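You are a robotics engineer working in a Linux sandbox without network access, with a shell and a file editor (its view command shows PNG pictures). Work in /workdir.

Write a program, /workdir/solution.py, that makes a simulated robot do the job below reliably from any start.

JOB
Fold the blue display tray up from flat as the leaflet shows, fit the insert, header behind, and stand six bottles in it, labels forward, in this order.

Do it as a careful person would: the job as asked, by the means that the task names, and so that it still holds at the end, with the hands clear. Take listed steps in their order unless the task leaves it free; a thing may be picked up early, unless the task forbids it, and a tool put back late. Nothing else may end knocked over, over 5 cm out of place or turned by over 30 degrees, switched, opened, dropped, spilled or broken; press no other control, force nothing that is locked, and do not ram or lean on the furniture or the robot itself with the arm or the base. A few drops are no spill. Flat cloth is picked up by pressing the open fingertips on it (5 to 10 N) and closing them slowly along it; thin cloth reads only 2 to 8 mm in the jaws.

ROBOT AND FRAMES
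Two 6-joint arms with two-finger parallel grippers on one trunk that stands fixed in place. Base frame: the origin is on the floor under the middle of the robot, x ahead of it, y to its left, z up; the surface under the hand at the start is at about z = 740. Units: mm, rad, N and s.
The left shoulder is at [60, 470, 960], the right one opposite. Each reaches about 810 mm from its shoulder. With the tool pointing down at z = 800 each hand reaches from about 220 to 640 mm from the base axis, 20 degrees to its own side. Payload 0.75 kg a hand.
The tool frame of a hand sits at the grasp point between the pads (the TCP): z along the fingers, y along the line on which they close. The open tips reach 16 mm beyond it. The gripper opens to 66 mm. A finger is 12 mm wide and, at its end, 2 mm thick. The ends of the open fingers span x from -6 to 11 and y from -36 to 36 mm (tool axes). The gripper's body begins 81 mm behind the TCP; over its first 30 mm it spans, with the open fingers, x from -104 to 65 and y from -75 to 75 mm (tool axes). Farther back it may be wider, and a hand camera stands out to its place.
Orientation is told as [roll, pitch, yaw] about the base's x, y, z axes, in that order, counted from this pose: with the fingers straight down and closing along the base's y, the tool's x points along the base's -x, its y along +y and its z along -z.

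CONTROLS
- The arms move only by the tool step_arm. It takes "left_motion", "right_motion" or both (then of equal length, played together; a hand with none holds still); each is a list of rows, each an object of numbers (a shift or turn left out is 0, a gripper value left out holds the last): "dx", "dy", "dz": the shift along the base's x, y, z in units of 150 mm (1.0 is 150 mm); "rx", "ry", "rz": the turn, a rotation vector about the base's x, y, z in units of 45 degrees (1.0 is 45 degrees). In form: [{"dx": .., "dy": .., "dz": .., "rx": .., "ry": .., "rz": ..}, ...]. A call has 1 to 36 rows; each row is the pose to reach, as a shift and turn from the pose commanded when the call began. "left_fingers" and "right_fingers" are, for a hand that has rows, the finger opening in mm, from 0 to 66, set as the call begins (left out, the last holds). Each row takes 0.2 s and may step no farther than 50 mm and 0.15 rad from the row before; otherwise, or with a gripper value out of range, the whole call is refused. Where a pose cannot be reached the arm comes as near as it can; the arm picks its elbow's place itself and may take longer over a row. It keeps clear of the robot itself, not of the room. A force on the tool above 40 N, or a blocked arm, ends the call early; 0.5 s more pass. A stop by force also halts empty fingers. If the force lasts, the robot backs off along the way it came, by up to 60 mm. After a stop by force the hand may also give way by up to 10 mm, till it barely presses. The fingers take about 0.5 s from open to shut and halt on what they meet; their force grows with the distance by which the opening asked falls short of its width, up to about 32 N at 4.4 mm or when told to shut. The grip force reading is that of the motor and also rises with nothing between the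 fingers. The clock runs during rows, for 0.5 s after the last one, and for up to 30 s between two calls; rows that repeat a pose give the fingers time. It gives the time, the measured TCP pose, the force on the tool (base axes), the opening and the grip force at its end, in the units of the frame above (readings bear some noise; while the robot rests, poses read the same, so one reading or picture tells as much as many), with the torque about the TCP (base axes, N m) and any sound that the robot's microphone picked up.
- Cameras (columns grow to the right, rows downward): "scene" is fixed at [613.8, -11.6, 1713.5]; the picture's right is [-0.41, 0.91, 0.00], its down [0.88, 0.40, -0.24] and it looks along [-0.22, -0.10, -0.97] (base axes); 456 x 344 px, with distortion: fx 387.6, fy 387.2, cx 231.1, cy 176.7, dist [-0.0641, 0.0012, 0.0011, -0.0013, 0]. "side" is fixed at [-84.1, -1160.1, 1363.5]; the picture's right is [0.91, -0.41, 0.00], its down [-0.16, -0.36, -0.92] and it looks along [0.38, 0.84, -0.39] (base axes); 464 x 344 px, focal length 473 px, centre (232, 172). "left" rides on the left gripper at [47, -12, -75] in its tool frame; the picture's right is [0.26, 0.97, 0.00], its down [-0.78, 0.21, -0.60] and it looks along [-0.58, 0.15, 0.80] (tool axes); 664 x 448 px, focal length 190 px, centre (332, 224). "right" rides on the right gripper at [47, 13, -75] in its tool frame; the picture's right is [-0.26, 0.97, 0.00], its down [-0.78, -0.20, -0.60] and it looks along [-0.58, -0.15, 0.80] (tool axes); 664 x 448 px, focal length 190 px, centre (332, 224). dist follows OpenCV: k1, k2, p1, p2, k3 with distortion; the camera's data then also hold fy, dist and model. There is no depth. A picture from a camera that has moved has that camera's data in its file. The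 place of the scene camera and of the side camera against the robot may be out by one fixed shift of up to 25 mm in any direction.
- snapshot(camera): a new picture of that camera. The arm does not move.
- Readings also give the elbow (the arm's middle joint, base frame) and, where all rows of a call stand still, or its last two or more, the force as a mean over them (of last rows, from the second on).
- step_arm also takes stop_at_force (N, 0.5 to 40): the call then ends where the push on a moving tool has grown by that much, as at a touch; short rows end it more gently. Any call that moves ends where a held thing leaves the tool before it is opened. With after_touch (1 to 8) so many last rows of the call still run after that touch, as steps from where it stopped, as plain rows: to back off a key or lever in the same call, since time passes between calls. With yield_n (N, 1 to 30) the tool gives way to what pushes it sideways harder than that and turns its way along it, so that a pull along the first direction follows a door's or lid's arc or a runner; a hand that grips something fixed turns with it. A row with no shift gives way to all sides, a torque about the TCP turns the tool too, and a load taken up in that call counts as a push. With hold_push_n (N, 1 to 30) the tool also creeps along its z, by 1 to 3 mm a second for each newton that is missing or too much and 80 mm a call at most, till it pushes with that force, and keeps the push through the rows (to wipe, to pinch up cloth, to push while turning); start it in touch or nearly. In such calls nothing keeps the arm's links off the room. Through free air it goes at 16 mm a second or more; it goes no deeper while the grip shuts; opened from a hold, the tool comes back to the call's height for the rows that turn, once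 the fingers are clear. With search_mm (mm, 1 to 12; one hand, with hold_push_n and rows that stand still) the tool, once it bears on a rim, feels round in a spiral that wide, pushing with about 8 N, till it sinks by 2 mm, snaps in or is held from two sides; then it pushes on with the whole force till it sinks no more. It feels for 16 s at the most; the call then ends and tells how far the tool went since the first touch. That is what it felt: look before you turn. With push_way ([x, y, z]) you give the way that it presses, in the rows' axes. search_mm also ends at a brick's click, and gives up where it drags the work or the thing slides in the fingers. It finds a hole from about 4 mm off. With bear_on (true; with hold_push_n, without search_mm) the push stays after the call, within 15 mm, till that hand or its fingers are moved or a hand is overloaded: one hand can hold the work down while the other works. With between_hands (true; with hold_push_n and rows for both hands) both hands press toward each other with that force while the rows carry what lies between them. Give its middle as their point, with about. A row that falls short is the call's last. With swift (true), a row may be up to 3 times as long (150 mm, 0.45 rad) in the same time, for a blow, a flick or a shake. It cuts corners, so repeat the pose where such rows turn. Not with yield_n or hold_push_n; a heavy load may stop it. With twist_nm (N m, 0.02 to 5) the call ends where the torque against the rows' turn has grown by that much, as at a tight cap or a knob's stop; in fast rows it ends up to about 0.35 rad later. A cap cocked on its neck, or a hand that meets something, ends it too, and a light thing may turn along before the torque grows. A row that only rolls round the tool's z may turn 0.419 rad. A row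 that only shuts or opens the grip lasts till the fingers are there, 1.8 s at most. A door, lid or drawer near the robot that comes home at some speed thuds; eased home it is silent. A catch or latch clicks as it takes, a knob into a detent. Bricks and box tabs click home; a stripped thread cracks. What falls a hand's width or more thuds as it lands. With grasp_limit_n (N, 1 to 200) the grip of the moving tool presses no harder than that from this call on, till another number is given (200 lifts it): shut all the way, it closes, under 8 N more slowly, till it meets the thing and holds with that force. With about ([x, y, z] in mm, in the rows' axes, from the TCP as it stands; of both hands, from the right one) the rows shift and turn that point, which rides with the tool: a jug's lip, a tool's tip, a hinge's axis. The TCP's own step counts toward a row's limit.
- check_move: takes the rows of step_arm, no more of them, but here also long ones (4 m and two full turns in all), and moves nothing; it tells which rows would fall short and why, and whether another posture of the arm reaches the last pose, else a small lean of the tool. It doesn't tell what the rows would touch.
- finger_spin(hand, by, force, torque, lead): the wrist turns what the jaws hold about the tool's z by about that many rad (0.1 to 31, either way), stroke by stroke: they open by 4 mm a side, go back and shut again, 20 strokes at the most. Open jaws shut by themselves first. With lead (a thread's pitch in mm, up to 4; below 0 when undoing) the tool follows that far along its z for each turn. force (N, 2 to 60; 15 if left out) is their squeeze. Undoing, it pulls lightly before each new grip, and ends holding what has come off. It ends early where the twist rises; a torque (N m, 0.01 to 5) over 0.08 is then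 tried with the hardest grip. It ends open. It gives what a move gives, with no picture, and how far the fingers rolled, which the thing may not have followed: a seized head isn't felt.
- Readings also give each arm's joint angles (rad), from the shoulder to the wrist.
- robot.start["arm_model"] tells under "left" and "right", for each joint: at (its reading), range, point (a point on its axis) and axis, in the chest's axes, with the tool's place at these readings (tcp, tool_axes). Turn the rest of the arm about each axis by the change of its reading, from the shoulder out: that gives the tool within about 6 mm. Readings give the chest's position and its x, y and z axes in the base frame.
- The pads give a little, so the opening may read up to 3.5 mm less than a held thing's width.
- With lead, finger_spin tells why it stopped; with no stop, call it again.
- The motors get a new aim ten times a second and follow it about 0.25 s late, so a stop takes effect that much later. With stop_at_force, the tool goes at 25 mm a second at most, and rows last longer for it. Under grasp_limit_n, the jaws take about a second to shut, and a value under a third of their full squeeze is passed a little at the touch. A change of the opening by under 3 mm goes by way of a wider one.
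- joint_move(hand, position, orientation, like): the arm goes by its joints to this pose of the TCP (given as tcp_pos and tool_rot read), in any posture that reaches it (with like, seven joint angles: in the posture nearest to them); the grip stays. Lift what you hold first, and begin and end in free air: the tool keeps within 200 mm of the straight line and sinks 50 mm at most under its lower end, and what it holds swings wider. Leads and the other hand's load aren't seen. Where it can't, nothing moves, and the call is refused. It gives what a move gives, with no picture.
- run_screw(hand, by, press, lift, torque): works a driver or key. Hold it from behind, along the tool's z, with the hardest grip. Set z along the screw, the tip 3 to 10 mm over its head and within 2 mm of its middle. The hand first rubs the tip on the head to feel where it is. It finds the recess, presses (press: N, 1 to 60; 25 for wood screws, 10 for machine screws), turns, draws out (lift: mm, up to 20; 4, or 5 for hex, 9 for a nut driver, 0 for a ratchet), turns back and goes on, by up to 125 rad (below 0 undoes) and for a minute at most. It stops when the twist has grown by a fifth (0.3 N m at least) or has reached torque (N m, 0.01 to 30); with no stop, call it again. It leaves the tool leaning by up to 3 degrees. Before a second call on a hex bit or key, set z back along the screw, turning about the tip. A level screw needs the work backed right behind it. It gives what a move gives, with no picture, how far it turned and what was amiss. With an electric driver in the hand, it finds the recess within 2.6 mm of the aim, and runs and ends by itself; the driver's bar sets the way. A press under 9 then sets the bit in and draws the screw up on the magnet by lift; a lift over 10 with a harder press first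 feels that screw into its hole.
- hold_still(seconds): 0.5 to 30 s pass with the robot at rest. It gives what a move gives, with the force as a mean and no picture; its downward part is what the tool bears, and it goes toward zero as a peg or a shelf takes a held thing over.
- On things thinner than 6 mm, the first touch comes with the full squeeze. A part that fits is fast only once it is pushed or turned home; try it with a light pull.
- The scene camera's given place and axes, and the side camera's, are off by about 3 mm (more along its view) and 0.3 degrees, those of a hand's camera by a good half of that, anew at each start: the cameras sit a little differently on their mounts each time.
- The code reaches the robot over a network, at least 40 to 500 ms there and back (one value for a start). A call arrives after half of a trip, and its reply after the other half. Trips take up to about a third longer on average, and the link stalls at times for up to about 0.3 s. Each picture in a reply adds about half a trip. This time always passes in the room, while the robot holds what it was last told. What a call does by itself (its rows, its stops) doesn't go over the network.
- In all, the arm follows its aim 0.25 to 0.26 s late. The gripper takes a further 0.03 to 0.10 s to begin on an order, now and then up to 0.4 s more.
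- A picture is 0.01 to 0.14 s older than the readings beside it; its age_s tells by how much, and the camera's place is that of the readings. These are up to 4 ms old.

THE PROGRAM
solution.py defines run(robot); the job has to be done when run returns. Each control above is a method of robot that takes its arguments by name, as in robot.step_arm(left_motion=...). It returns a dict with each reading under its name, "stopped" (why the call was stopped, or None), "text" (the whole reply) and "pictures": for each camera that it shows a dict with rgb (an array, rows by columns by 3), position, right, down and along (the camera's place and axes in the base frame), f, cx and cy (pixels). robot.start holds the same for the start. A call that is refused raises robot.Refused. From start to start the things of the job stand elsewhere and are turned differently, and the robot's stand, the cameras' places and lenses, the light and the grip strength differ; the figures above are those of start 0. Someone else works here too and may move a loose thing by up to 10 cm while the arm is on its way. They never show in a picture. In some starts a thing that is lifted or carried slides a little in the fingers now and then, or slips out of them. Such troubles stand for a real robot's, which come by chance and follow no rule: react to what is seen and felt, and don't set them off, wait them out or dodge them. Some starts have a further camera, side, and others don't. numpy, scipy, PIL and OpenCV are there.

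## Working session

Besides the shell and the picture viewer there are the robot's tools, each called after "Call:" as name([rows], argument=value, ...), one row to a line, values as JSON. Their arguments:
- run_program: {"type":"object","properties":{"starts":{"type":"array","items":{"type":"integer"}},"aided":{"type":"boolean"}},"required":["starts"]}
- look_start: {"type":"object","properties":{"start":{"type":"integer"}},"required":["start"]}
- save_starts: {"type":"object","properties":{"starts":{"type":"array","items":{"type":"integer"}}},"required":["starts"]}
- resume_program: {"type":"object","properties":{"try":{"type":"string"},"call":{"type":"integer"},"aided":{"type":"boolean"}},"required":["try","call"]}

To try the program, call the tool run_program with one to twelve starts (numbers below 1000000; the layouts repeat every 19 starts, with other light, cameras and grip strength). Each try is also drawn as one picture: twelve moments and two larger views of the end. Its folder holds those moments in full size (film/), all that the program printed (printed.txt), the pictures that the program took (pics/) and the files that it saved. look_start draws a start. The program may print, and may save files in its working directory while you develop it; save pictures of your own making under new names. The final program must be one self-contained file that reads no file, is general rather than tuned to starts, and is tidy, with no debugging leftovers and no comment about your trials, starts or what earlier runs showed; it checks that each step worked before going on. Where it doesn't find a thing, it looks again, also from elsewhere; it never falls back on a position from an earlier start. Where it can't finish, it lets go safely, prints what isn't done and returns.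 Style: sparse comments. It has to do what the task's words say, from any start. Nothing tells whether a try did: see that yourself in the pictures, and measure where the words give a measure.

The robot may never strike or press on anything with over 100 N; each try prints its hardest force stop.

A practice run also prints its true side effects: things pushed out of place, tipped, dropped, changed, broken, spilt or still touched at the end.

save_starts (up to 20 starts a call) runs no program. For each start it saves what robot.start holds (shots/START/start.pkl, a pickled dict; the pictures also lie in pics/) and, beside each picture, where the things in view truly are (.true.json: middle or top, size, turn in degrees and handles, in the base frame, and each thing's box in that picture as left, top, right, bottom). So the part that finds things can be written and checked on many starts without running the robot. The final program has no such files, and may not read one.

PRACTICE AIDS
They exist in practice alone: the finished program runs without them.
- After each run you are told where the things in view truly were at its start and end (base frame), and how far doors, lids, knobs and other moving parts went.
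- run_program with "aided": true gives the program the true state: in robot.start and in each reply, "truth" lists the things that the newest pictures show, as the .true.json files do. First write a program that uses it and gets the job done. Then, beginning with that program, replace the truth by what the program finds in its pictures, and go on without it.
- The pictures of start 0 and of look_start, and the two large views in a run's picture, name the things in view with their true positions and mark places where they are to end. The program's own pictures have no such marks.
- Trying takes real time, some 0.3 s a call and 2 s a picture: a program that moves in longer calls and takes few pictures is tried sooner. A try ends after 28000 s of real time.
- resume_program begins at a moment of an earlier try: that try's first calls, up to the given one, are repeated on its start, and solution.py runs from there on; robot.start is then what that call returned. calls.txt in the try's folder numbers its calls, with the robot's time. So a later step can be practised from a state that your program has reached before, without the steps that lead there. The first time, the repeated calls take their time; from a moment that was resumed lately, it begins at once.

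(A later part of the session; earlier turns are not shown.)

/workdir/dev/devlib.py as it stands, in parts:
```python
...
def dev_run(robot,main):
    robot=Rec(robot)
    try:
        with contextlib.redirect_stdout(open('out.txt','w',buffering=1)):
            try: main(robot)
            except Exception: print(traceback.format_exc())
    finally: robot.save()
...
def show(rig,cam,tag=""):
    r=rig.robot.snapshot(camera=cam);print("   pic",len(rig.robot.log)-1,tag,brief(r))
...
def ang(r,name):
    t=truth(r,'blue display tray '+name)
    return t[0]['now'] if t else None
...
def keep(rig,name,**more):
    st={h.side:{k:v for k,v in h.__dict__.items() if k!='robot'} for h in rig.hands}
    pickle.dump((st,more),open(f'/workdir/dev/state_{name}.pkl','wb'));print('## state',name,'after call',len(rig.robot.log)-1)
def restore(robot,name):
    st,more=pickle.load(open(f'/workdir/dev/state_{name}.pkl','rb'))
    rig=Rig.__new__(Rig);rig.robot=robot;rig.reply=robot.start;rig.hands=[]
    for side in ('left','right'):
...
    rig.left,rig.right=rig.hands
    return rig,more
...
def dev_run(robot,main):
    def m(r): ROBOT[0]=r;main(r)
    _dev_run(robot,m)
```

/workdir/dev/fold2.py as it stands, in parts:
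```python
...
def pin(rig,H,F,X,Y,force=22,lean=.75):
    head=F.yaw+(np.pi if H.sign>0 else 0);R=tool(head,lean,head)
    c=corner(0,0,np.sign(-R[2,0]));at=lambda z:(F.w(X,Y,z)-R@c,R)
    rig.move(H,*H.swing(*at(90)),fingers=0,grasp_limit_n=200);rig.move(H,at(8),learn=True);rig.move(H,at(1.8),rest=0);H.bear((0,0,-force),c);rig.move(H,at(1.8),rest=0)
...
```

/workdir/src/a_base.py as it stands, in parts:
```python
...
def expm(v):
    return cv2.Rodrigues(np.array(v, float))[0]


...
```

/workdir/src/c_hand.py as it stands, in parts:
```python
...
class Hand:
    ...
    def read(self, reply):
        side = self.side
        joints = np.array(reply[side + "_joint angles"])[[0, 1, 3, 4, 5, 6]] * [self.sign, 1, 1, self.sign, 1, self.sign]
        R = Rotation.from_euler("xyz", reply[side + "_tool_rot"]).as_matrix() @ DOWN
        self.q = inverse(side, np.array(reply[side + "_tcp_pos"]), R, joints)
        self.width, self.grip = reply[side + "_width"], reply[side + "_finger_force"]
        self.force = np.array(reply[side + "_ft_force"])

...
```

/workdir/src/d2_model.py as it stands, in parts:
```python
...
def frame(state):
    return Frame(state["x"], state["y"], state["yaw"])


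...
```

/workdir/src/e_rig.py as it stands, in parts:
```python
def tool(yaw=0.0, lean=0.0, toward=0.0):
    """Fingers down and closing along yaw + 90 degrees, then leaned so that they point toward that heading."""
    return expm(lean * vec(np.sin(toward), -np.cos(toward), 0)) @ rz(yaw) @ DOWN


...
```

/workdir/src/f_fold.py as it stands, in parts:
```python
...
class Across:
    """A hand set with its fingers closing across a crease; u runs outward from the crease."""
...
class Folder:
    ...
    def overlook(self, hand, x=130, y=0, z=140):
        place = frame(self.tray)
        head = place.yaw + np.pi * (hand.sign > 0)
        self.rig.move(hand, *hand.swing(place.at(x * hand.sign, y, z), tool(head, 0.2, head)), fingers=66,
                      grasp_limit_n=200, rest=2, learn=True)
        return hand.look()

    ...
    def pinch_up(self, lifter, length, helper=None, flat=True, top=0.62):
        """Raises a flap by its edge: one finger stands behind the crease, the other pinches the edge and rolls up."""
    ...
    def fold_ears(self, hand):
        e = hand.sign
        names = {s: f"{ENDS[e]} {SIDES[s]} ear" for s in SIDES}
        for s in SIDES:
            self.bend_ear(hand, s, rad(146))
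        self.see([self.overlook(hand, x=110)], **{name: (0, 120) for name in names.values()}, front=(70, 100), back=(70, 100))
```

```bash
cd /workdir; cat src/f_fold.py dev/devlib.py
```

```text
# ---------------------------------------------------------------- folding

class Across:
    """A hand set with its fingers closing across a crease; u runs outward from the crease."""

    def __init__(self, hand, origin, out, R):
        self.hand, self.origin, self.out, self.R = hand, origin, out, R
        self.axis = np.cross(out, UP)
        self.inward, self.low = -np.sign(R[:, 1] @ out), np.sign(1e-6 - R[2, 0])

    def corner(self, finger, width):
        """The lowest corner of the inner (1) or outer (-1) finger's pad."""
        return vec(4 + 5.1 * self.low, finger * self.inward * width / 2, 16.15)

    def pose(self, finger, u, z, roll, width):
        R = expm(self.axis * roll) @ self.R
        return self.origin + self.out * u + UP * z - R @ self.corner(finger, width), R

    def tip(self, finger):
        d = self.hand.point(self.corner(finger, self.hand.width)) - self.origin
        return vec(d @ self.out, d[2])


class Folder:
    def __init__(self, rig, tray):
        self.rig, self.tray = rig, tray

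    def overlook(self, hand, x=130, y=0, z=140):
        place = frame(self.tray)
        head = place.yaw + np.pi * (hand.sign > 0)
        self.rig.move(hand, *hand.swing(place.at(x * hand.sign, y, z), tool(head, 0.2, head)), fingers=66,
                      grasp_limit_n=200, rest=2, learn=True)
        return hand.look()

    def see(self, views, **ranges):
        """Fits the tray's place and these creases, each searched over a range of degrees."""
        match, place = Match(views, blue_card, tray_faces), ["x", "y", "yaw"]
        best = None
        for dx, dy, spin in ((0, 0, 0), (0, 40, 0), (0, -40, 0), (50, 0, 0.2), (-50, 0, -0.2), (0, 90, 0), (0, -90, 0)):
            s = dict(self.tray)
            s.update(x=s["x"] + dx, y=s["y"] + dy, yaw=s["yaw"] + spin)
            s = match.refine(s, place, (0.125, 0.25), 8)
            for _ in range(2):
                for name, (low, high) in ranges.items():
                    s = match.scan(s, name, rad(np.arange(low, high + 1, 2.5)))
                s = match.refine(s, place + list(ranges), (0.25, 0.5) if max(map(len, ranges), default=0) < 6 else (0.5,))
            s = match.refine(s, place + list(ranges), (1,))
            misfit = match.misfit(s)
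            if best is None or misfit < best[0]:
                best = misfit, s
            if misfit < 0.006:
                break
        self.tray = best[1]
        log("see", tell(self.tray), "%.4f" % best[0])
        if best[0] > 0.02:
            raise Failed("the tray does not look as expected")

    def ease(self, hand, width=66, up=50):
        """Takes the push off, then opens and rises."""
        hand.bear()
        p, R = hand.aim()
        self.rig.move(hand, (p + UP * 3, R), rest=0)
        self.rig.move(hand, (p + UP * 5, R), (p + (UP - 0.4 * R[:, 2]) * up, R), fingers=width, grasp_limit_n=200)

    def pinch_up(self, lifter, length, helper=None, flat=True, top=0.62):
        """Raises a flap by its edge: one finger stands behind the crease, the other pinches the edge and rolls up."""
        rig, behind = self.rig, 15
        span = behind + length

        def at(a, roll, width, z=1.8):
            return a.pose(1, -behind, z + 2.4 * max(np.sin(roll), 0), roll, width)

        def land(a, roll, force, finger):
            p, R = at(a, roll, 66)
            rig.move(a.hand, *a.hand.swing(p - R[:, 2] * 70, R), fingers=66, grasp_limit_n=200)
            rig.move(a.hand, at(a, roll, 66, 15), learn=True)
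            rig.place(a.hand, *at(a, roll, 66, 5))
            rig.move(a.hand, at(a, roll, 66), rest=0)
            a.hand.bear((0, 0, -force), a.corner(finger, 66))
            rig.move(a.hand, at(a, roll, 66), rest=0)

        def catch(a):
            land(a, -0.036, 5, -1)
            rig.move(a.hand, at(a, -0.036, span), fingers=span - 7, grasp_limit_n=9, rest=4)
            width = max(a.hand.width, span - 3)
            a.hand.bear((0, 0, -15), a.corner(1, width))
            rig.move(a.hand, at(a, -0.026, width), fingers=span - 10)
            rig.move(a.hand, at(a, 0.04, width), turn=0.04, rest=0)
            log("caught", a.tip(-1), a.hand.width)

        hand = lifter.hand
        if flat and helper is None:
            catch(lifter)
        else:
            land(lifter, 0, 19, 1)
            if flat:
                catch(helper)
            rig.move(hand, at(lifter, 0, span), fingers=span - 10, grasp_limit_n=10, rest=4)
            log("pinched", lifter.tip(-1), hand.width)
            if flat:
                self.ease(helper.hand, up=40)
        width = hand.width

        def rolled(r):
            return at(lifter, r, width - span + behind * np.cos(r) + np.sqrt(length ** 2 - (behind * np.sin(r)) ** 2))

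        rig.move(hand, *map(rolled, np.linspace(0.1, top, 6)), fingers=width - 16, rest=5)
        log("rolled", lifter.tip(-1), hand.width)
        rig.move(hand, *map(rolled, np.linspace(top, 0.3, 4)[1:]), fingers=min(hand.width + 2, 66), rest=0)
        self.ease(hand)

    def at_wall(self, hand, s, x, pitch):
        place = frame(self.tray)
        return Across(hand, place.at(x * hand.sign, WALL * s, 0), place.R[:, 1] * s,
                      expm(place.R[:, 1] * pitch * hand.sign) @ tool(place.yaw + np.pi))

    def bend_wall(self, s, goal):
        """Takes the raised wall by its faces and bends it past upright, since it springs back."""
        rig, hand, angle = self.rig, self.rig.right, self.tray[SIDES[s]]
        a = self.at_wall(hand, s, 75, 0.2)
        u, z = WALL_HEIGHT * np.cos(angle), WALL_HEIGHT * np.sin(angle)
        roll = max(angle - np.pi / 2, -0.45)
        if angle < rad(45):
            rig.move(hand, *hand.swing(*a.pose(-1, u + 10, 60, -0.2, 40)), fingers=40, learn=True)
            rig.move(hand, a.pose(-1, u + 6, 4, roll, 40), learn=True)
            u += (z - 4) * np.tan(roll) - 1
            rig.move(hand, a.pose(-1, u, 4, roll, 40), rest=0)
            rig.move(hand, a.pose(-1, u, 4, roll, 22), fingers=22, rest=0)
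            rig.move(hand, a.pose(-1, u, 7, roll, 8), fingers=0, grasp_limit_n=20, rest=5)
            depth, shift = 33, a.tip(-1)[0] - 22
        else:
            depth = 36
            p, R = a.pose(0, depth * np.cos(angle), 0.8 + depth * np.sin(angle), roll, 0)
            rig.move(hand, *hand.swing(p - R[:, 2] * 45, R), fingers=40, learn=True)
            rig.move(hand, (p, R))
            rig.move(hand, (p, R), fingers=0, grasp_limit_n=25, rest=4)
            shift = 0

        def turned(r):
            return a.pose(0, shift - depth * np.sin(r), 0.8 + depth * np.cos(r), r, 0)

        top = goal - np.pi / 2
        rig.move(hand, *map(turned, np.linspace(roll, top, 8)), turn=0.09, grasp_limit_n=200, fingers=0)
        rig.robot.hold_still(seconds=10)
        log("bent", a.tip(0), hand.width)
        rig.move(hand, *map(turned, np.linspace(top, 0, 4)))
        p, R = hand.aim()
        rig.move(hand, (p, R), fingers=40, rest=0)
        rig.move(hand, (p + UP * 50, R))
        self.tray.update({SIDES[s]: rad(85), "x": self.tray["x"] + shift * a.out[0], "y": self.tray["y"] + shift * a.out[1]})

    def raise_wall(self, s):
        rig, name = self.rig, SIDES[s]
        for _ in range(10):
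            self.see([self.overlook(rig.right, y=-30 * s)], **{name: (0, 110)})
            angle = np.degrees(self.tray[name])
            if 80 < angle < 92:
                return
            if angle < 13:
                self.pinch_up(self.at_wall(rig.right, s, 72, 0.25), WALL_HEIGHT, self.at_wall(rig.left, s, 76, 0.35), angle < 5)
                rig.move(rig.left, (frame(self.tray).at(-210, 0, 130), rig.left.aim()[1]))
            else:
                self.bend_wall(s, rad(146))
        raise Failed(f"the {name} wall does not stand")

    def pin(self, hand, x=65, force=20, lean=0.7):
        """Holds the floor down with the fingertips."""
        place = frame(self.tray)
        head = place.yaw + np.pi * (hand.sign > 0)
        a = Across(hand, place.at(x * hand.sign, 0, 0), place.R[:, 1], tool(head, lean, head))
        self.rig.move(hand, *hand.swing(*a.pose(0, 0, 90, 0, 0)), fingers=0, grasp_limit_n=200)
        self.rig.move(hand, a.pose(0, 0, 8, 0, 0), learn=True)
        self.rig.move(hand, a.pose(0, 0, 1.8, 0, 0), rest=0)
        hand.bear((0, 0, -force), a.corner(0, 0))
        self.rig.move(hand, a.pose(0, 0, 1.8, 0, 0), rest=0)

    def bend_ear(self, hand, s, goal):
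        """Pinches the ear from above and turns it about its crease."""
        rig, place, e = self.rig, frame(self.tray), hand.sign
        name = f"{ENDS[e]} {SIDES[s]} ear"
        lean = place.R @ rx(s * (min(self.tray[SIDES[s]], rad(87)) - np.pi / 2))

        def at(angle, up=0):
            spin = -e * s * angle
            R = lean @ tool(spin + np.pi * (e * s > 0))
            return place.at(EAR * e, WALL * s, 0.8) + lean @ (rz(spin) @ vec(36 * e, 0, 0) + UP * (24 + up)) - R @ TIP, R

        start = self.tray[name]
        rig.move(hand, *hand.swing(*at(start, 50)), fingers=30, grasp_limit_n=200, learn=True)
        rig.move(hand, at(start), learn=True)
        rig.move(hand, at(start), fingers=0, grasp_limit_n=20, rest=4)
        rig.move(hand, *map(at, np.linspace(start, goal, 12)[1:]))
        rig.robot.hold_still(seconds=8)
        log("ear", hand.width, np.degrees(logm(hand.pose()[1] @ hand.aim()[1].T)), hand.point() - hand.aim()[0] - hand.aim()[1] @ TIP)
        rig.move(hand, *map(at, np.linspace(goal, rad(85), 6)[1:]))
        rig.move(hand, at(rad(85)), at(rad(85), 50), fingers=24, grasp_limit_n=200)
        self.tray[name] = rad(85)

    def fold_ears(self, hand):
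        e = hand.sign
        names = {s: f"{ENDS[e]} {SIDES[s]} ear" for s in SIDES}
        for s in SIDES:
            self.bend_ear(hand, s, rad(146))
        self.see([self.overlook(hand, x=110)], **{name: (0, 120) for name in names.values()}, front=(70, 100), back=(70, 100))
import pickle,glob,sys,os,contextlib,traceback,time
exec(''.join(open(f).read() for f in sorted(glob.glob('/workdir/src/*.py'))))
np.set_printoptions(suppress=True,precision=1,linewidth=170)
class Rec:
    def __init__(s,robot):
        s.robot=robot;s.start=robot.start;s.Refused=robot.Refused;s.log=[('start',{},robot.start,None)];s.tag=None;s.last=robot.start
    def __getattr__(s,name):
        f=getattr(s.robot,name)
        def g(**kw):
            r=f(**kw); s.log.append((name,kw,r,s.tag));s.last=r
            if name!='snapshot':
                ex=[l for l in r['text'].split('\n') if l and not l.startswith(('left_','right_','time','chest','left joints','right joints','stops so far'))]
                if ex or r['stopped']: print('   !!',len(s.log)-1,(r['stopped'] or '')[:80],[e[:150] for e in ex if not e.startswith('stopped')])
                if 'out of reach' in r['text']: raise RuntimeError('reach')
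            return r
        return g
    def save(s): pickle.dump(s.log,open('log.pkl','wb'))
def truth(r,name): return [t for t in r['truth'] if t['name']==name]
def angles(r):
    return ' '.join('%s=%.0f'%(''.join(w[0] for w in t['name'].split()[3:]),t['now']) for t in r['truth'] if 'now' in t)
def tray_truth(r):
    t=truth(r,'blue display tray')[0];yaw=t['yaw']-180 if t['yaw']>0 else t['yaw']
    return vec(*t['centre'][:2],rad(yaw))
def dev_run(robot,main):
    robot=Rec(robot)
    try:
        with contextlib.redirect_stdout(open('out.txt','w',buffering=1)):
            try: main(robot)
            except Exception: print(traceback.format_exc())
    finally: robot.save()
def dev_cal(rig,key):
    f=f'/workdir/dev/cal{key}.pkl';L,R=rig.hands
    if os.path.exists(f):
        L.cal,R.cal,pose=pickle.load(open(f,'rb'));return pose
    pose=tray_truth(rig.robot.start);c=vec(*pose[:2],TABLE);S=[]
    for h,views in ((R,[((-30,-20,150),0,0,0),((-10,-40,110),.9,.5,.8),((0,-50,110),-.5,.5,.3),((-20,-60,90),1.6,.6,1.6),((10,0,120),.2,.4,2.4)]),
                    (L,[((-50,170,200),-.8,.5,-1.),((-40,120,160),-.3,.8,-1.2),((-30,60,130),-1.4,.8,-.9),((-20,30,110),-.9,.9,-1.),((-60,150,190),-2,.5,-1.4)])):
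        home=h.pose()
        for d,yaw,lean,tw in views:
            if not h.reaches(c+d,tool(yaw,lean,tw)): print('unreach',d);continue
            rig.move(h,(c+d,tool(yaw,lean,tw)),rest=2,learn=True);v=h.look();s=sight_blank(v,pose)
            if s is None or s[3]<.6: print('bad view',s and s[3]);continue
            S.append((v,0,s));(pose,),res=calibrate(rig.hands,S,[pose]);print(h.side,round(s[3],2),pose,np.degrees(pose[2]),np.abs(res).max(1),h.shift)
        rig.move(h,(vec(330,-330*h.sign,1000),DOWN))
    pickle.dump((L.cal,R.cal,pose),open(f,'wb'));return pose
class Fr:
    def __init__(s,pose): s.R=rz(pose[2]);s.o=vec(*pose[:2],TABLE);s.yaw=pose[2]
    def w(s,*v): return s.o+s.R@vec(*v)
    def l(s,p): return s.R.T@(p-s.o)
def show(rig,cam,tag=""):
    r=rig.robot.snapshot(camera=cam);print("   pic",len(rig.robot.log)-1,tag,brief(r))
def show_(rig,cam,tag=""):
    r=rig.robot.snapshot(camera=cam);t=truth(r,'blue display tray')
    print('   pic',len(rig.robot.log)-1,tag,angles(r),t and (t[0]['centre'],t[0]['yaw'],t[0]['tilt']))

def fingertip(s,w): return vec(4,s*w/2,16)
def rep(rig,F,h,tag=''):
    print(tag,'tips',F.l(h.point(fingertip(1,h.width))),F.l(h.point(fingertip(-1,h.width))),'w',h.width,h.grip,'F',F.R.T@h.force,brief(rig.reply))
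def brief(r):
    t=truth(r,'blue display tray')
    return ' '.join('%s=%.0f'%(''.join(w[0] for w in t['name'].split()[3:]),t['now']) for t in r['truth'] if abs(t.get('now',0))>1.5)+(' @%d,%d,%d %d t%s'%(*t[0]['centre'],t[0]['yaw'],t[0]['tilt']) if t else '')
def sheet(path,ids=None,cam=None,scale=1,cols=3,crop=None):
    sys.path.insert(0,'/workdir/dev');from util import montage
    L=pickle.load(open(path+'/log.pkl','rb'));ims=[]
    for i,(n,kw,r,t) in enumerate(L):
        if n=='snapshot' and (ids is None or i in ids) and (cam is None or kw['camera']==cam):
            im=np.array(r['pictures'][kw['camera']]['rgb'])
            if crop: im=im[crop[1]:crop[3],crop[0]:crop[2]].copy()
            cv2.putText(im,str(i),(3,16),0,.55,(255,0,0),2);ims.append(im)
    montage(ims,cols,'/workdir/pics/sheet.png',scale)
def ang(r,name):
    t=truth(r,'blue display tray '+name)
    return t[0]['now'] if t else None
def refit(h,pose):
    v=h.look();s=sight_blank(v,pose)
    if s is None: return pose
    M=v.R@s[1].T;yaw=np.arctan2(M[1,0],M[0,0])
    tip=h.point();local=s[0]+s[1]@v.R.T@(tip-v.p)
    print('   seen',len(h.robot.log)-1,round(s[3],2),'tip z %.2f read %.2f'%(local[2],tip[2]-TABLE),brief(h.robot.last))
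    return vec(*(tip-rz(yaw)@local)[:2],yaw)
def keep(rig,name,**more):
    st={h.side:{k:v for k,v in h.__dict__.items() if k!='robot'} for h in rig.hands}
    pickle.dump((st,more),open(f'/workdir/dev/state_{name}.pkl','wb'));print('## state',name,'after call',len(rig.robot.log)-1)
def restore(robot,name):
    st,more=pickle.load(open(f'/workdir/dev/state_{name}.pkl','rb'))
    rig=Rig.__new__(Rig);rig.robot=robot;rig.reply=robot.start;rig.hands=[]
    for side in ('left','right'):
        h=Hand.__new__(Hand);h.__dict__.update(st[side]);h.robot=robot;h.loading=False;h.read(robot.start);rig.hands.append(h)
    rig.left,rig.right=rig.hands
    return rig,more
def hand_boxes(w):
    B=[((-24,-77,-100),(24,77,-77)),((-120,-26,-142),(-40,26,-97)),((25,-25,-93),(66,25,-72)),((-42,-35,-200),(35,35,-100))]
    for s in (1,-1):
        for z0,z1,x0,x1,t in ((4,16,-4,11,7),(-10,4,-10,14,13),(-30,-10,-17,18,21),(-77,-30,-27,28,26)):
            y=sorted((s*w/2,s*(w/2+t)));B.append(((x0,y[0],z0),(x1,y[1],z1)))
    return np.array(B,float)
def hand_gap(a,wa,b,wb):
    g=np.stack(np.meshgrid(*[np.linspace(0,1,5)]*3),-1).reshape(-1,3);best=1e9
    for (p,R),w,(p2,R2),w2 in ((a,wa,b,wb),(b,wb,a,wa)):
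        B=hand_boxes(w);P=(B[:,None,0]+(B[:,None,1]-B[:,None,0])*g).reshape(-1,3);P=(P@R.T+p-p2)@R2;C=hand_boxes(w2)
        best=min(best,np.linalg.norm(np.maximum(np.maximum(C[:,None,0]-P,P-C[:,None,1]),0),axis=-1).min())
    return best
class Dry:
    Refused=Exception
    def __init__(s,run,call): 
        L=pickle.load(open(glob.glob(f'/workdir/runs/{run}*')[0]+'/log.pkl','rb'));s.start=s.last=L[call][2];s.log=[0];s.dry=True
    def snapshot(s,camera): return s.start
    def hold_still(s,**k): return s.start
def dry(main,run='029',call=0):
    global keep,show,log
    Folder.see=Hand.look=lambda *a,**k:None
    keep=show=log=lambda *a,**k:None;stat=dict(gap=1e9,wx=1e9,q=1e9,q4=1e9)
    def play(rig,goals,fingers=None,rest=1,**o):
        for h,w in (fingers or {}).items(): h.width=w
        for k in range(max(map(len,goals.values()))):
            for h,g in goals.items():
                h.q=h.goal=g[min(k,len(g)-1)];wr=chain(h.side,h.q)[1];m=min((h.q-Q_LOW).min(),(Q_HIGH-h.q).min())
                where=[(f.name,f.lineno) for f in traceback.extract_stack()[2:-1] if f.name!="move"]
                if wr[0]<stat['wx']: stat['wx']=wr[0];stat['wxat']=(h.side,wr,where)
                if abs(h.q[4])<stat['q4']: stat['q4']=abs(h.q[4]);stat['q4at']=(h.side,where)
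                if m<stat['q']: stat['q']=m;stat['qat']=(h.side,np.round(h.q,2).tolist(),where)
            d=hand_gap(rig.left.pose(),rig.left.width,rig.right.pose(),rig.right.width)
            if d<stat['gap']: stat['gap']=d;stat['gapat']=where
        return rig.reply
    Rig.play=play
    with contextlib.redirect_stdout(open('/dev/null','w')): main(Dry(run,call))
    for k in ('gap','wx','q','q4'): print(k,round(stat[k],2),stat[k+'at'])
KNOWN={}
def state(rig,*names):
    need={'blue display tray '+n for n in names}|{'blue display tray'}
    for cam in ('right','scene','left','side'):
        r=rig.robot.snapshot(camera=cam)
        for t in r['truth']:
            KNOWN[t['name']]=t;need.discard(t['name'])
        if not need: break
    r=dict(truth=list(KNOWN.values()));print('pic',len(rig.robot.log)-1,brief(r),need or '')
    return Fr(tray_truth(r)),[ang(r,n) for n in names]
def load_view(run,i,rig):
    L=pickle.load(open(glob.glob(f'/workdir/runs/{run}*')[0]+'/log.pkl','rb'));n,kw,r,_=L[i];cam=kw['camera'];pic=r['pictures'][cam]
    if cam in('scene','side'): return View(pic),r
    h=getattr(rig,cam);h.read([x[2] for x in L[:i] if "left_joint angles" in x[2]][-1]);v=View(pic,*h.camera(h.q,h.cal));v.free=finger_mask(v,h.mount,h.width);v.hand=h;v.q=h.q;return v,r
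def overlay(v,polys,weight=None):
    im=v.rgb.copy()
    if weight is not None: im[weight<.5]//=2
    m=(draw(v,polys,1)>.5).astype(np.uint8);im[(m-cv2.erode(m,np.ones((3,3),np.uint8)))>0]=(255,0,0);return im
def tell(s): return '%.1f %.1f %.1f '%(s['x'],s['y'],np.degrees(s['yaw']))+' '.join('%s=%.1f'%(''.join(w[0] for w in k.split()),np.degrees(s[k])) for k in CREASES if abs(s[k])>.02)
def save_sheet(ims,cols=2,scale=1):
    sys.path.insert(0,'/workdir/dev');from util import montage;montage(ims,cols,'/workdir/pics/sheet.png',scale)
def log(*a):
    r=ROBOT[0];print(len(r.log)-1,*a,'|',brief(r.last)[:110])
ROBOT=[None]
_dev_run=dev_run
def dev_run(robot,main):
    def m(r): ROBOT[0]=r;main(r)
    _dev_run(robot,m)
```

```bash
cd /workdir; cat > solution.py <<'E'
exec(open('/workdir/dev/devlib.py').read())
def run(robot): dev_run(robot,main)
def main(robot):
    rig,m=restore(robot,'d');L,R=rig.hands;f=Folder(rig,m['tray'])
    f.overlook(L,x=200);f.pin(L);f.fold_ears(R);f.ease(L);keep(rig,'e',tray=f.tray)
    show(rig,'scene');show(rig,'side')
E
./dry 036 92; cat o sheet dry; cat dev/fold1.py | sed -n 60,135p; sed -n 1,40p dev/fold2.py
```

```text
gap 0.0 [('main', 5), ('fold_ears', 866), ('bend_ear', 855)]
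wx 281.35 ('right', array([ 281.3, -209.1, 1025.4]), [('main', 5), ('fold_ears', 866), ('bend_ear', 852)])
q 0.24 ('right', [0.85, 0.38, 2.12, -0.28, 0.58, 2.71], [('main', 5), ('fold_ears', 866), ('bend_ear', 853)])
q4 0.55 ('left', [('main', 5), ('pin', 838)])
#!/bin/bash
for d in $(ls -d /workdir/runs/$(ls /workdir/runs | tail -1 | cut -c1-3)_*); do echo "== $d"; cut -c1-${W:-200} $d/out.txt; done
#!/usr/bin/env python3
exec(open('/workdir/dev/devlib.py').read())
import argparse
a=argparse.ArgumentParser();a.add_argument('ids',nargs='*',type=int);a.add_argument('-r');a.add_argument('-s',type=float,default=1);a.add_argument('-c',type=int,default=3);a.add_argument('-x');a.add_argument('-m');a=a.parse_args()
d=sorted(glob.glob('/workdir/runs/'+(a.r or '')+'*'))[-1]
sheet(d,a.ids or None,a.m,a.s,a.c,a.x and eval(a.x))
#!/usr/bin/env python3
import sys
exec(open('/workdir/solution.py').read());dry(main,*sys.argv[1:2])
def grab(G,th,r=25,w=36):
    rig,H=G.rig,G.H;roll=max(th-np.pi/2,-.4);R=expm(G.t*roll)@G.base
    P=G.o+UP*.8+r*(G.n*np.cos(th)+UP*np.sin(th))
    rig.move(H,(P-R[:,2]*40-R@corner(0,0,G.side),R),fingers=w,learn=True,grasp_limit_n=200)
    rig.move(H,(P-R@corner(0,0,G.side),R))
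    rig.move(H,(P-R@corner(0,0,G.side),R),fingers=0,grasp_limit_n=25,rest=4)
    return roll,(P-G.o)@G.n+r*np.sin(roll)
def release(G,w=40):
    rig,H=G.rig,G.H;p,R=H.aim()
    rig.move(H,(p,R),fingers=w,grasp_limit_n=200,rest=0);rig.move(H,(p-R[:,2]*40,R))
def lift2(G,L,top=.62,hold=0):
    rig,H=G.rig,G.H;a=66-L-2.5
    def at(roll,w,z=1.8): return G.inner(-a,z,roll,w)
    def span(r): return a*np.cos(r)+np.sqrt(L*L-(a*np.sin(r))**2)-a-L
    rig.move(H,at(-.028,66,15),fingers=66,learn=True,grasp_limit_n=200)
    for k in range(5):
        rig.place(H,*at(-.028,66,5));H.contact=corner(G.s,66,G.side);H.push=vec(0,0,-14)
        rig.move(H,at(-.028,66),rest=0)
        rig.move(H,at(-.028,64),fingers=55,grasp_limit_n=10,rest=4);w=H.width;log=[G.ang(),w,H.grip]
        H.push=vec(0,0,-24);rig.move(H,at(.02,w),grasp_limit_n=17,rest=1);log+=['|',G.ang(),H.width,H.grip];w=H.width
        rig.move(H,*[at(r,w+span(r)) for r in (.1,.2,.3)],turn=.05);r=.3;log+=['|',G.ang(),H.width,H.grip]
        ok=H.grip>2.5
        if ok:
            H.push=vec(0,0,-20)
            rig.move(H,*[at(r,w+span(r)) for r in np.linspace(.3,top,4)[1:]],turn=.05,fingers=48,grasp_limit_n=14,rest=1+hold);r=top;log+=['|',G.ang(),H.width,H.grip]
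        H.push=vec(0,0,0);rig.move(H,at(r,H.width,3),rest=0);rig.move(H,at(r,66,9),at(r,66,40),fingers=66,grasp_limit_n=200,rest=0)
        print('lift',log,'left',G.ang())
        if ok: return True
        rig.move(H,at(0,66,20))
    raise Failed('lift')
def long_wall(rig,H,sy,pitch):
    G=wall_hinge(rig,H,sy,60,.25);rig.move(H,G.inner(-16,80,0,66),fingers=66);lift2(G,47.55,hold=10);show(rig,'left')
    G=wall_hinge(rig,H,sy,65,pitch);rig.move(H,G.inner(-16,60,0,66));hook(G,rad(G.ang()))
    u=G.tips()[2]-22;d=33
    rig.move(H,*[G.about(r,d,u) for r in np.linspace(-.5,.9,8)],turn=.09,grasp_limit_n=200,fingers=0,rest=20);G.say('bent')
    rig.move(H,*[G.about(r,d,u) for r in np.linspace(.9,0,4)]);release(G);G.say('rest')
def hold(rig,H,F,end):
    R=tool(F.yaw if end>0 else F.yaw+np.pi,.6,F.yaw if end>0 else F.yaw+np.pi)
    c=corner(0,0,np.sign(-R[2,0]));at=lambda z,roll=0:(F.w(-55*end,0,z)-expm(F.R[:,0]*roll)@R@c,expm(F.R[:,0]*roll)@R)
    rig.move(H,at(90),fingers=60,grasp_limit_n=200);rig.move(H,at(8),learn=True);H.contact=c;H.push=vec(0,0,-18);roll=0
    for k in range(3):
        rig.move(H,at(1.8,roll));P=[F.l(H.point(c+vec(0,s*30,0))) for s in (1,-1)];err=(P[0][2]-P[1][2])/(P[0][1]-P[1][1])
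        if abs(err)<.004: break
        roll-=1.3*err
    print('hold',k,P)
def unhold(rig,H):
    H.push=vec(0,0,0);p,R=H.aim();rig.move(H,(p+UP*8,R),(p+UP*90,R))
def ear(rig,H,F,end,sy,top=147):
    R=tool(F.yaw+np.pi/2,.15,F.yaw+(np.pi if end>0 else 0))
    def at(deg,z=16,off=0):
        a=rad(deg);d=vec(np.cos(a)*end,-sy*np.sin(a),0);m=vec(-np.sin(a)*end,-sy*np.cos(a),0)
        return F.w(*(vec(88.6*end,58.45*sy,z)+40*d-(9.5*abs(m).sum()+off)*m))-R@TIP,R
    name=('right' if end>0 else 'left')+(' front' if sy<0 else ' back');wall=name.split()[1]+' wall';name+=' ear';log=[]
    rig.move(H,at(0,70,14),fingers=0,grasp_limit_n=200,learn=True);rig.move(H,at(0,16,14),rest=0)
    for seq,rest in (((0,15,30,45),0),((60,75,90),0),((105,120,135,top),20),((130,110,90,70),0)):
        rig.move(H,*[at(a) for a in seq],rest=rest);log.append((ang(rig.reply,name),ang(rig.reply,wall)))
    rig.move(H,at(70,70));print(name,log,brief(rig.reply))
def end_wall(rig,H,F,end):
    name='right' if end>0 else 'left'
    G=Hinge(rig,H,F.w(140.4*end,0,0),F.R[:,0]*end,tool(F.yaw+np.pi/2,.1,F.yaw+np.pi/2),name+' inner wall')
    def say(t): print(t,G.tips()+vec(140.4,0,140.4,0),H.width,H.grip,'F',(F.R.T@H.force)[::2],[ang(rig.reply,name+k) for k in (' outer wall',' wall top',' inner wall')],[ang(rig.reply,k) for k in (name+' front ear',name+' back ear','front wall','back wall')])
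    rig.move(H,G.inner(-16,70,0,66),fingers=66);lift2(G,48.7,.55,10);say('lifted')
    G.base=tool(F.yaw+np.pi/2)
    def I(x,z,l,w): return G.inner(x-140.4,z,-l,w)
    def O(x,z,l,w): return G.outer(x-140.4,z,-l,w)
    rig.move(H,I(200,45,.3,0),I(200,25,.75,0),fingers=0,learn=True);rig.place(H,*I(196,5,.75,0))
    rig.move(H,I(181,5,.75,0),I(166,30,.75,0),step=10);say('a')
    rig.move(H,I(145,50,.75,0),I(120,63,.75,0),step=10);say('b');show(rig,rig.hands[end<0].side)
    rig.move(H,I(120,63,.75,20),fingers=20,rest=0);rig.move(H,I(110,65,.75,40),fingers=40,rest=0)
    rig.move(H,I(97,66,.75,40),I(80,63,.75,40),step=10);say('c')
    rig.move(H,O(93,31,.75,40),step=10);say('d')
    rig.move(H,O(92.5,30,.5,40),O(92.5,26,.2,40),turn=.07);say('e');show(rig,rig.hands[end<0].side)
    rig.move(H,O(92.5,20,0,32),fingers=32,turn=.07);say('f')
    rig.move(H,O(92.5,16,0,20),fingers=20);say('g')
    rig.move(H,O(92,14,0,7),fingers=0,rest=4);say('h');show(rig,rig.hands[end<0].side)
    rig.move(H,O(100,14,0,25),fingers=25,rest=0);rig.move(H,O(100,80,0,25));say('done')
def corner(s,w,side): return vec(4+5.1*side,s*w/2,16.15)
class Hinge:
    def __init__(S,rig,H,o,n,base,name):
        S.rig,S.H,S.o,S.n,S.base,S.name=rig,H,o,n,base,name;S.t=np.cross(n,UP)
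        S.s=-int(np.sign(base[:,1]@n));S.side=np.sign(-base[2,0]+1e-6)
    def inner(S,u,z,roll,w):
        R=expm(S.t*roll)@S.base
        return S.o+S.n*u+UP*z-R@corner(S.s,w,S.side),R
    def outer(S,u,z,roll,w):
        R=expm(S.t*roll)@S.base
        return S.o+S.n*u+UP*z-R@corner(-S.s,w,S.side),R
    def tips(S):
        P=[S.H.point(corner(k,S.H.width,S.side))-S.o for k in (S.s,-S.s)]
        return vec(P[0]@S.n,P[0][2],P[1]@S.n,P[1][2])
    def ang(S): return ang(S.rig.reply,S.name)
    def say(S,tag):
        print(tag,S.tips()[2:],'w',S.H.width,'F',vec(S.H.force@S.n,S.H.force[2]),brief(S.rig.reply))
def hold(rig,H,F,end,X=55,Y=0,w=60,force=20,lean=.6,high=90):
    R=tool(F.yaw if end>0 else F.yaw+np.pi,lean,F.yaw if end>0 else F.yaw+np.pi)
    c=corner(0,0,np.sign(-R[2,0]));at=lambda z,roll=0:(F.w(-X*end,Y,z)-expm(F.R[:,0]*roll)@R@c,expm(F.R[:,0]*roll)@R)
    rig.move(H,at(high),fingers=w,grasp_limit_n=200);rig.move(H,at(8),learn=True);rig.move(H,at(1.8),rest=0);H.bear((0,0,-force),c);roll=0
    for k in range(3):
        rig.move(H,at(1.8,roll));P=[F.l(H.point(c+vec(0,s*w/2,0))) for s in (1,-1)];err=(P[0][2]-P[1][2])/(P[0][1]-P[1][1])
        if abs(err)<.004: break
        roll-=1.3*err;H.bear((0,0,-force),c)
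    print('hold',k,P)
def unhold(rig,H,up=90):
    H.bear();p,R=H.aim();rig.move(H,(p+UP*8,R),(p+UP*up,R))
def wall_hinge(rig,H,F,sy,x,pitch):
    base=expm(np.cross(UP,F.R[:,0])*pitch*H.sign)@tool(F.yaw+np.pi)
    return Hinge(rig,H,F.w(x*H.sign,58.45*sy,0),F.R[:,1]*sy,base,'front wall' if sy<0 else 'back wall')
def span(a,L,r): return a*np.cos(r)+np.sqrt(L*L-(a*np.sin(r))**2)
def ease(rig,H,w,up=50):
    H.bear();p,R=H.aim();rig.move(H,(p+UP*3,R),rest=0);rig.move(H,(p+UP*5,R),(p+UP*up-R[:,2]*up*.4,R),fingers=w,grasp_limit_n=200)
def pinch_roll(rig,B,A=None,L=47.55,top=.62,flat=False):
    a=15
    def at(G,roll,w,z=1.8): return G.inner(-a,z+2.4*max(np.sin(roll),0),roll,w)
    def land(G,roll,force,s):
        p,R=at(G,roll,66);rig.move(G.H,(p-R[:,2]*70,R),fingers=66,grasp_limit_n=200);rig.move(G.H,at(G,roll,66,15),learn=True)
        rig.place(G.H,*at(G,roll,66,5));rig.move(G.H,at(G,roll,66),rest=0)
```

Call:
resume_program(try="036_start3", call=144, aided=true)

```text
start 3: the program ran to its end; ended at 286 s after 26 calls; force stops 0; side effects: none; picture: runs/037_start3/film.png
truly, at the start (base frame, mm): blue display tray middle [487.0, -71.0, 741.0], turned -87.0 degrees; white display insert middle [516.0, -433.0, 802.0], turned 2.0 degrees; syrup bottle middle [324.0, 217.0, 788.0], turned -32.0 degrees; syrup bottle middle [388.0, 225.0, 788.0], turned -173.0 degrees; syrup bottle middle [580.0, 168.0, 788.0], turned -96.0 degrees; syrup bottle middle [357.0, 319.0, 788.0], turned 163.0 degrees; syrup bottle middle [515.0, 201.0, 788.0], turned -149.0 degrees; syrup bottle middle [532.0, 288.0, 788.0], turned 38.0 degrees; blue display tray front wall middle [404.0, -74.0, 741.0], turned to -0.0 degrees (shut 90.0, open 0.0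); blue display tray left front ear middle [401.0, 39.0, 741.0], turned to -0.0 degrees (shut 90.0, open 0.0); blue display tray right front ear middle [411.0, -188.0, 741.0], turned to 0.0 degrees (shut 90.0, open 0.0); blue display tray left inner wall middle [479.0, 95.0, 741.0], turned to -0.0 degrees (shut 90.0, open 0.0); blue display tray left outer wall middle [481.0, 44.0, 741.0], turned to 0.0 degrees (shut 90.0, open 0.0); blue display tray left wall top middle [480.0, 70.0, 741.0], turned to -0.0 degrees (shut 90.0, open 0.0); blue display tray right outer wall middle [492.0, -185.0, 741.0], turned to 0.0 degrees (shut 90.0, open 0.0); blue display tray right wall top middle [493.0, -211.0, 741.0], turned to -0.0 degrees (shut 90.0, open 0.0)
truly, at the end (base frame, mm): blue display tray middle [394.0, -87.0, 741.0], turned -93.0 degrees; white display insert middle [516.0, -433.0, 802.0], turned 2.0 degrees; syrup bottle middle [324.0, 217.0, 788.0], turned -32.0 degrees; syrup bottle middle [388.0, 225.0, 788.0], turned -173.0 degrees; syrup bottle middle [580.0, 168.0, 788.0], turned -96.0 degrees; syrup bottle middle [357.0, 319.0, 788.0], turned 163.0 degrees; syrup bottle middle [515.0, 201.0, 788.0], turned -149.0 degrees; syrup bottle middle [532.0, 288.0, 788.0], turned 38.0 degrees; blue display tray left outer wall middle [401.0, 28.0, 741.0], turned to 0.2 degrees (shut 90.0, open 0.0); blue display tray left front ear middle [338.0, 31.0, 763.0], turned to -1.1 degrees (shut 90.0, open 0.0); blue display tray left back ear middle [462.0, 23.0, 763.0], turned to -1.0 degrees (shut 90.0, open 0.0); blue display tray left wall top middle [402.0, 53.0, 741.0], turned to 0.0 degrees (shut 90.0, open 0.0); blue display tray front wall middle [332.0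, -83.0, 764.0], turned to 80.6 degrees (shut 90.0, open 0.0); blue display tray back wall middle [455.0, -90.0, 764.0], turned to 83.9 degrees (shut 90.0, open 0.0); blue display tray left inner wall middle [404.0, 79.0, 741.0], turned to -0.0 degrees (shut 90.0, open 0.0); blue display tray right front ear middle [352.0, -175.0, 767.0], turned to 85.8 degrees (shut 90.0, open 0.0)
truly, parts that move: blue display tray front wall turns from 90 (shut) to 0 (open) degrees: -0 at the start, -0 to 139.5 on the way, 80.6 at the end; blue display tray left front ear turns from 90 (shut) to 0 (open) degrees: -0 at the start, -1.2 to 0.4 on the way, -1.1 at the end; blue display tray right front ear turns from 90 (shut) to 0 (open) degrees: 0 at the start, -2.3 to 146.4 on the way, 85.8 at the end; blue display tray left inner wall turns from 90 (shut) to 0 (open) degrees: -0 at the start, -0 to -0 on the way, -0 at the end; blue display tray left outer wall turns from 90 (shut) to 0 (open) degrees: 0 at the start, 0 to 0.4 on the way, 0.2 at the end; blue display tray left wall top turns from 90 (shut) to 0 (open) degrees: -0 at the start, -0 to 0.1 on the way, 0 at the end; blue display tray right outer wall turns from 90 (shut) to 0 (open) degrees: 0 at the start, 0 to 1.8 on the way, 0.7 at the end; blue display tray right wall top turns from 90 (shut) to 0 (open) degrees: -0 at the start, -0 to -0 on the way, 0 at the end
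```

```bash
cd /workdir; ./o; ./sheet -s 1.2 -c 3
```

```text
== /workdir/runs/037_start3
11 ear 0.7 [-0.1  0.1  0.3] [ 0.4 -1.  -1.3] | rbe=146 bw=84 fw=81 @392,-89,741 -93 t0
18 ear 1.1 [-0.1  0.1 -0. ] [ 1.5 -1.2  1.5] | rfe=146 fw=82 rbe=85 @393,-89,741 -93 t0
22 see 393.9 -84.6 -92.6 b=84.1 f=81.1 rbe=84.5 rfe=85.0 0.0021 | fw=81 bw=84 rfe=86 @393,-89,741 -93 t0
## state e after call 24
   pic 25  fw=81 bw=84 rfe=86 @394,-87,741 -93 t0
   pic 26  fw=81 bw=84 rfe=86 @394,-87,741 -93 t0
```

View /workdir/pics/sheet.png

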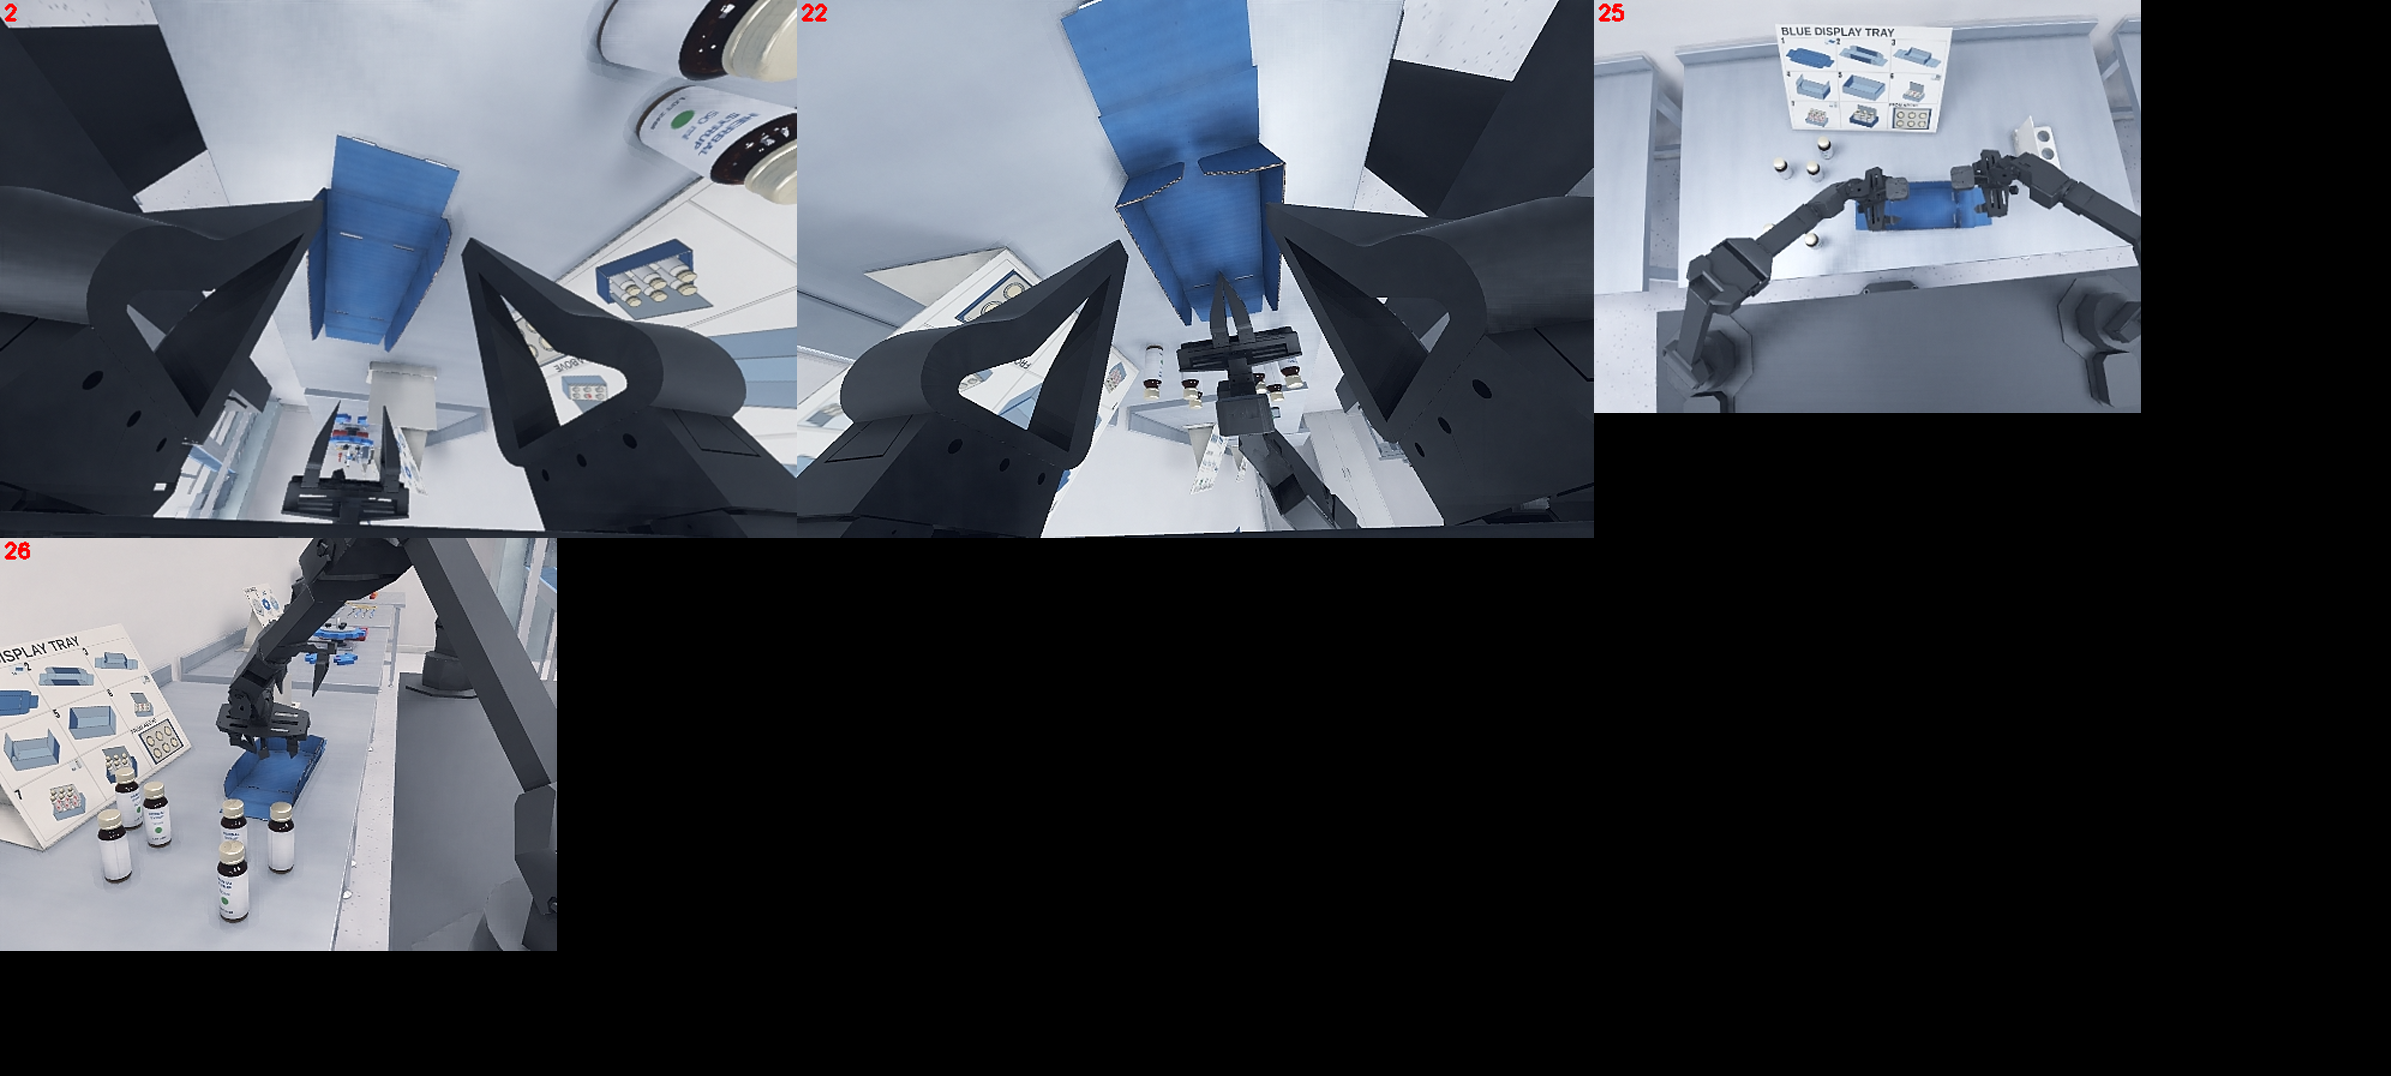

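```bash
cd /workdir; cat > solution.py <<'E'
exec(open('/workdir/dev/devlib.py').read())
def run(robot): dev_run(robot,main)
def ends(rig,e):
    r=rig.robot.last;n=ENDS[e];return [ang(r,n+k) for k in (' outer wall',' wall top',' inner wall',' front ear',' back ear')]
def main(robot):
    rig,m=restore(robot,'e');L,R=rig.hands;f=Folder(rig,m['tray']);H=R;e=1
    f.pin(L,x=45)
    place=frame(f.tray);out=place.R[:,0]*e
    a=Across(H,place.at(140.4*e,0,0),out,expm(out*0.15*e)@tool(place.yaw+np.pi/2))
    f.pinch_up(a,48.7)
    rng={'right outer':(0,20),'right inner':(0,50)}
    f.see([f.overlook(H,x=150)],**rng);keep(rig,'f',tray=f.tray);show(rig,'left')
E
./dry 037 24
```

```text
gap 9.92 [('main', 10), ('pinch_up', 770)]
wx 353.9 ('right', array([ 353.9, -252.1, 1023.7]), [('main', 10), ('pinch_up', 756), ('catch', 746), ('land', 738)])
q 0.28 ('left', [-0.84, 0.91, 1.33, -0.98, 0.57, 1.49], [('main', 7), ('pin', 836)])
q4 0.53 ('right', [('main', 10), ('pinch_up', 756), ('catch', 746), ('land', 741)])
```

```bash
cd /workdir; sed -i 's/f.pin(L,x=45)/f.pin(L,x=55)/' solution.py; ./dry 037 24 | head -1
```

```text
gap 18.85 [('main', 10), ('pinch_up', 770)]
```

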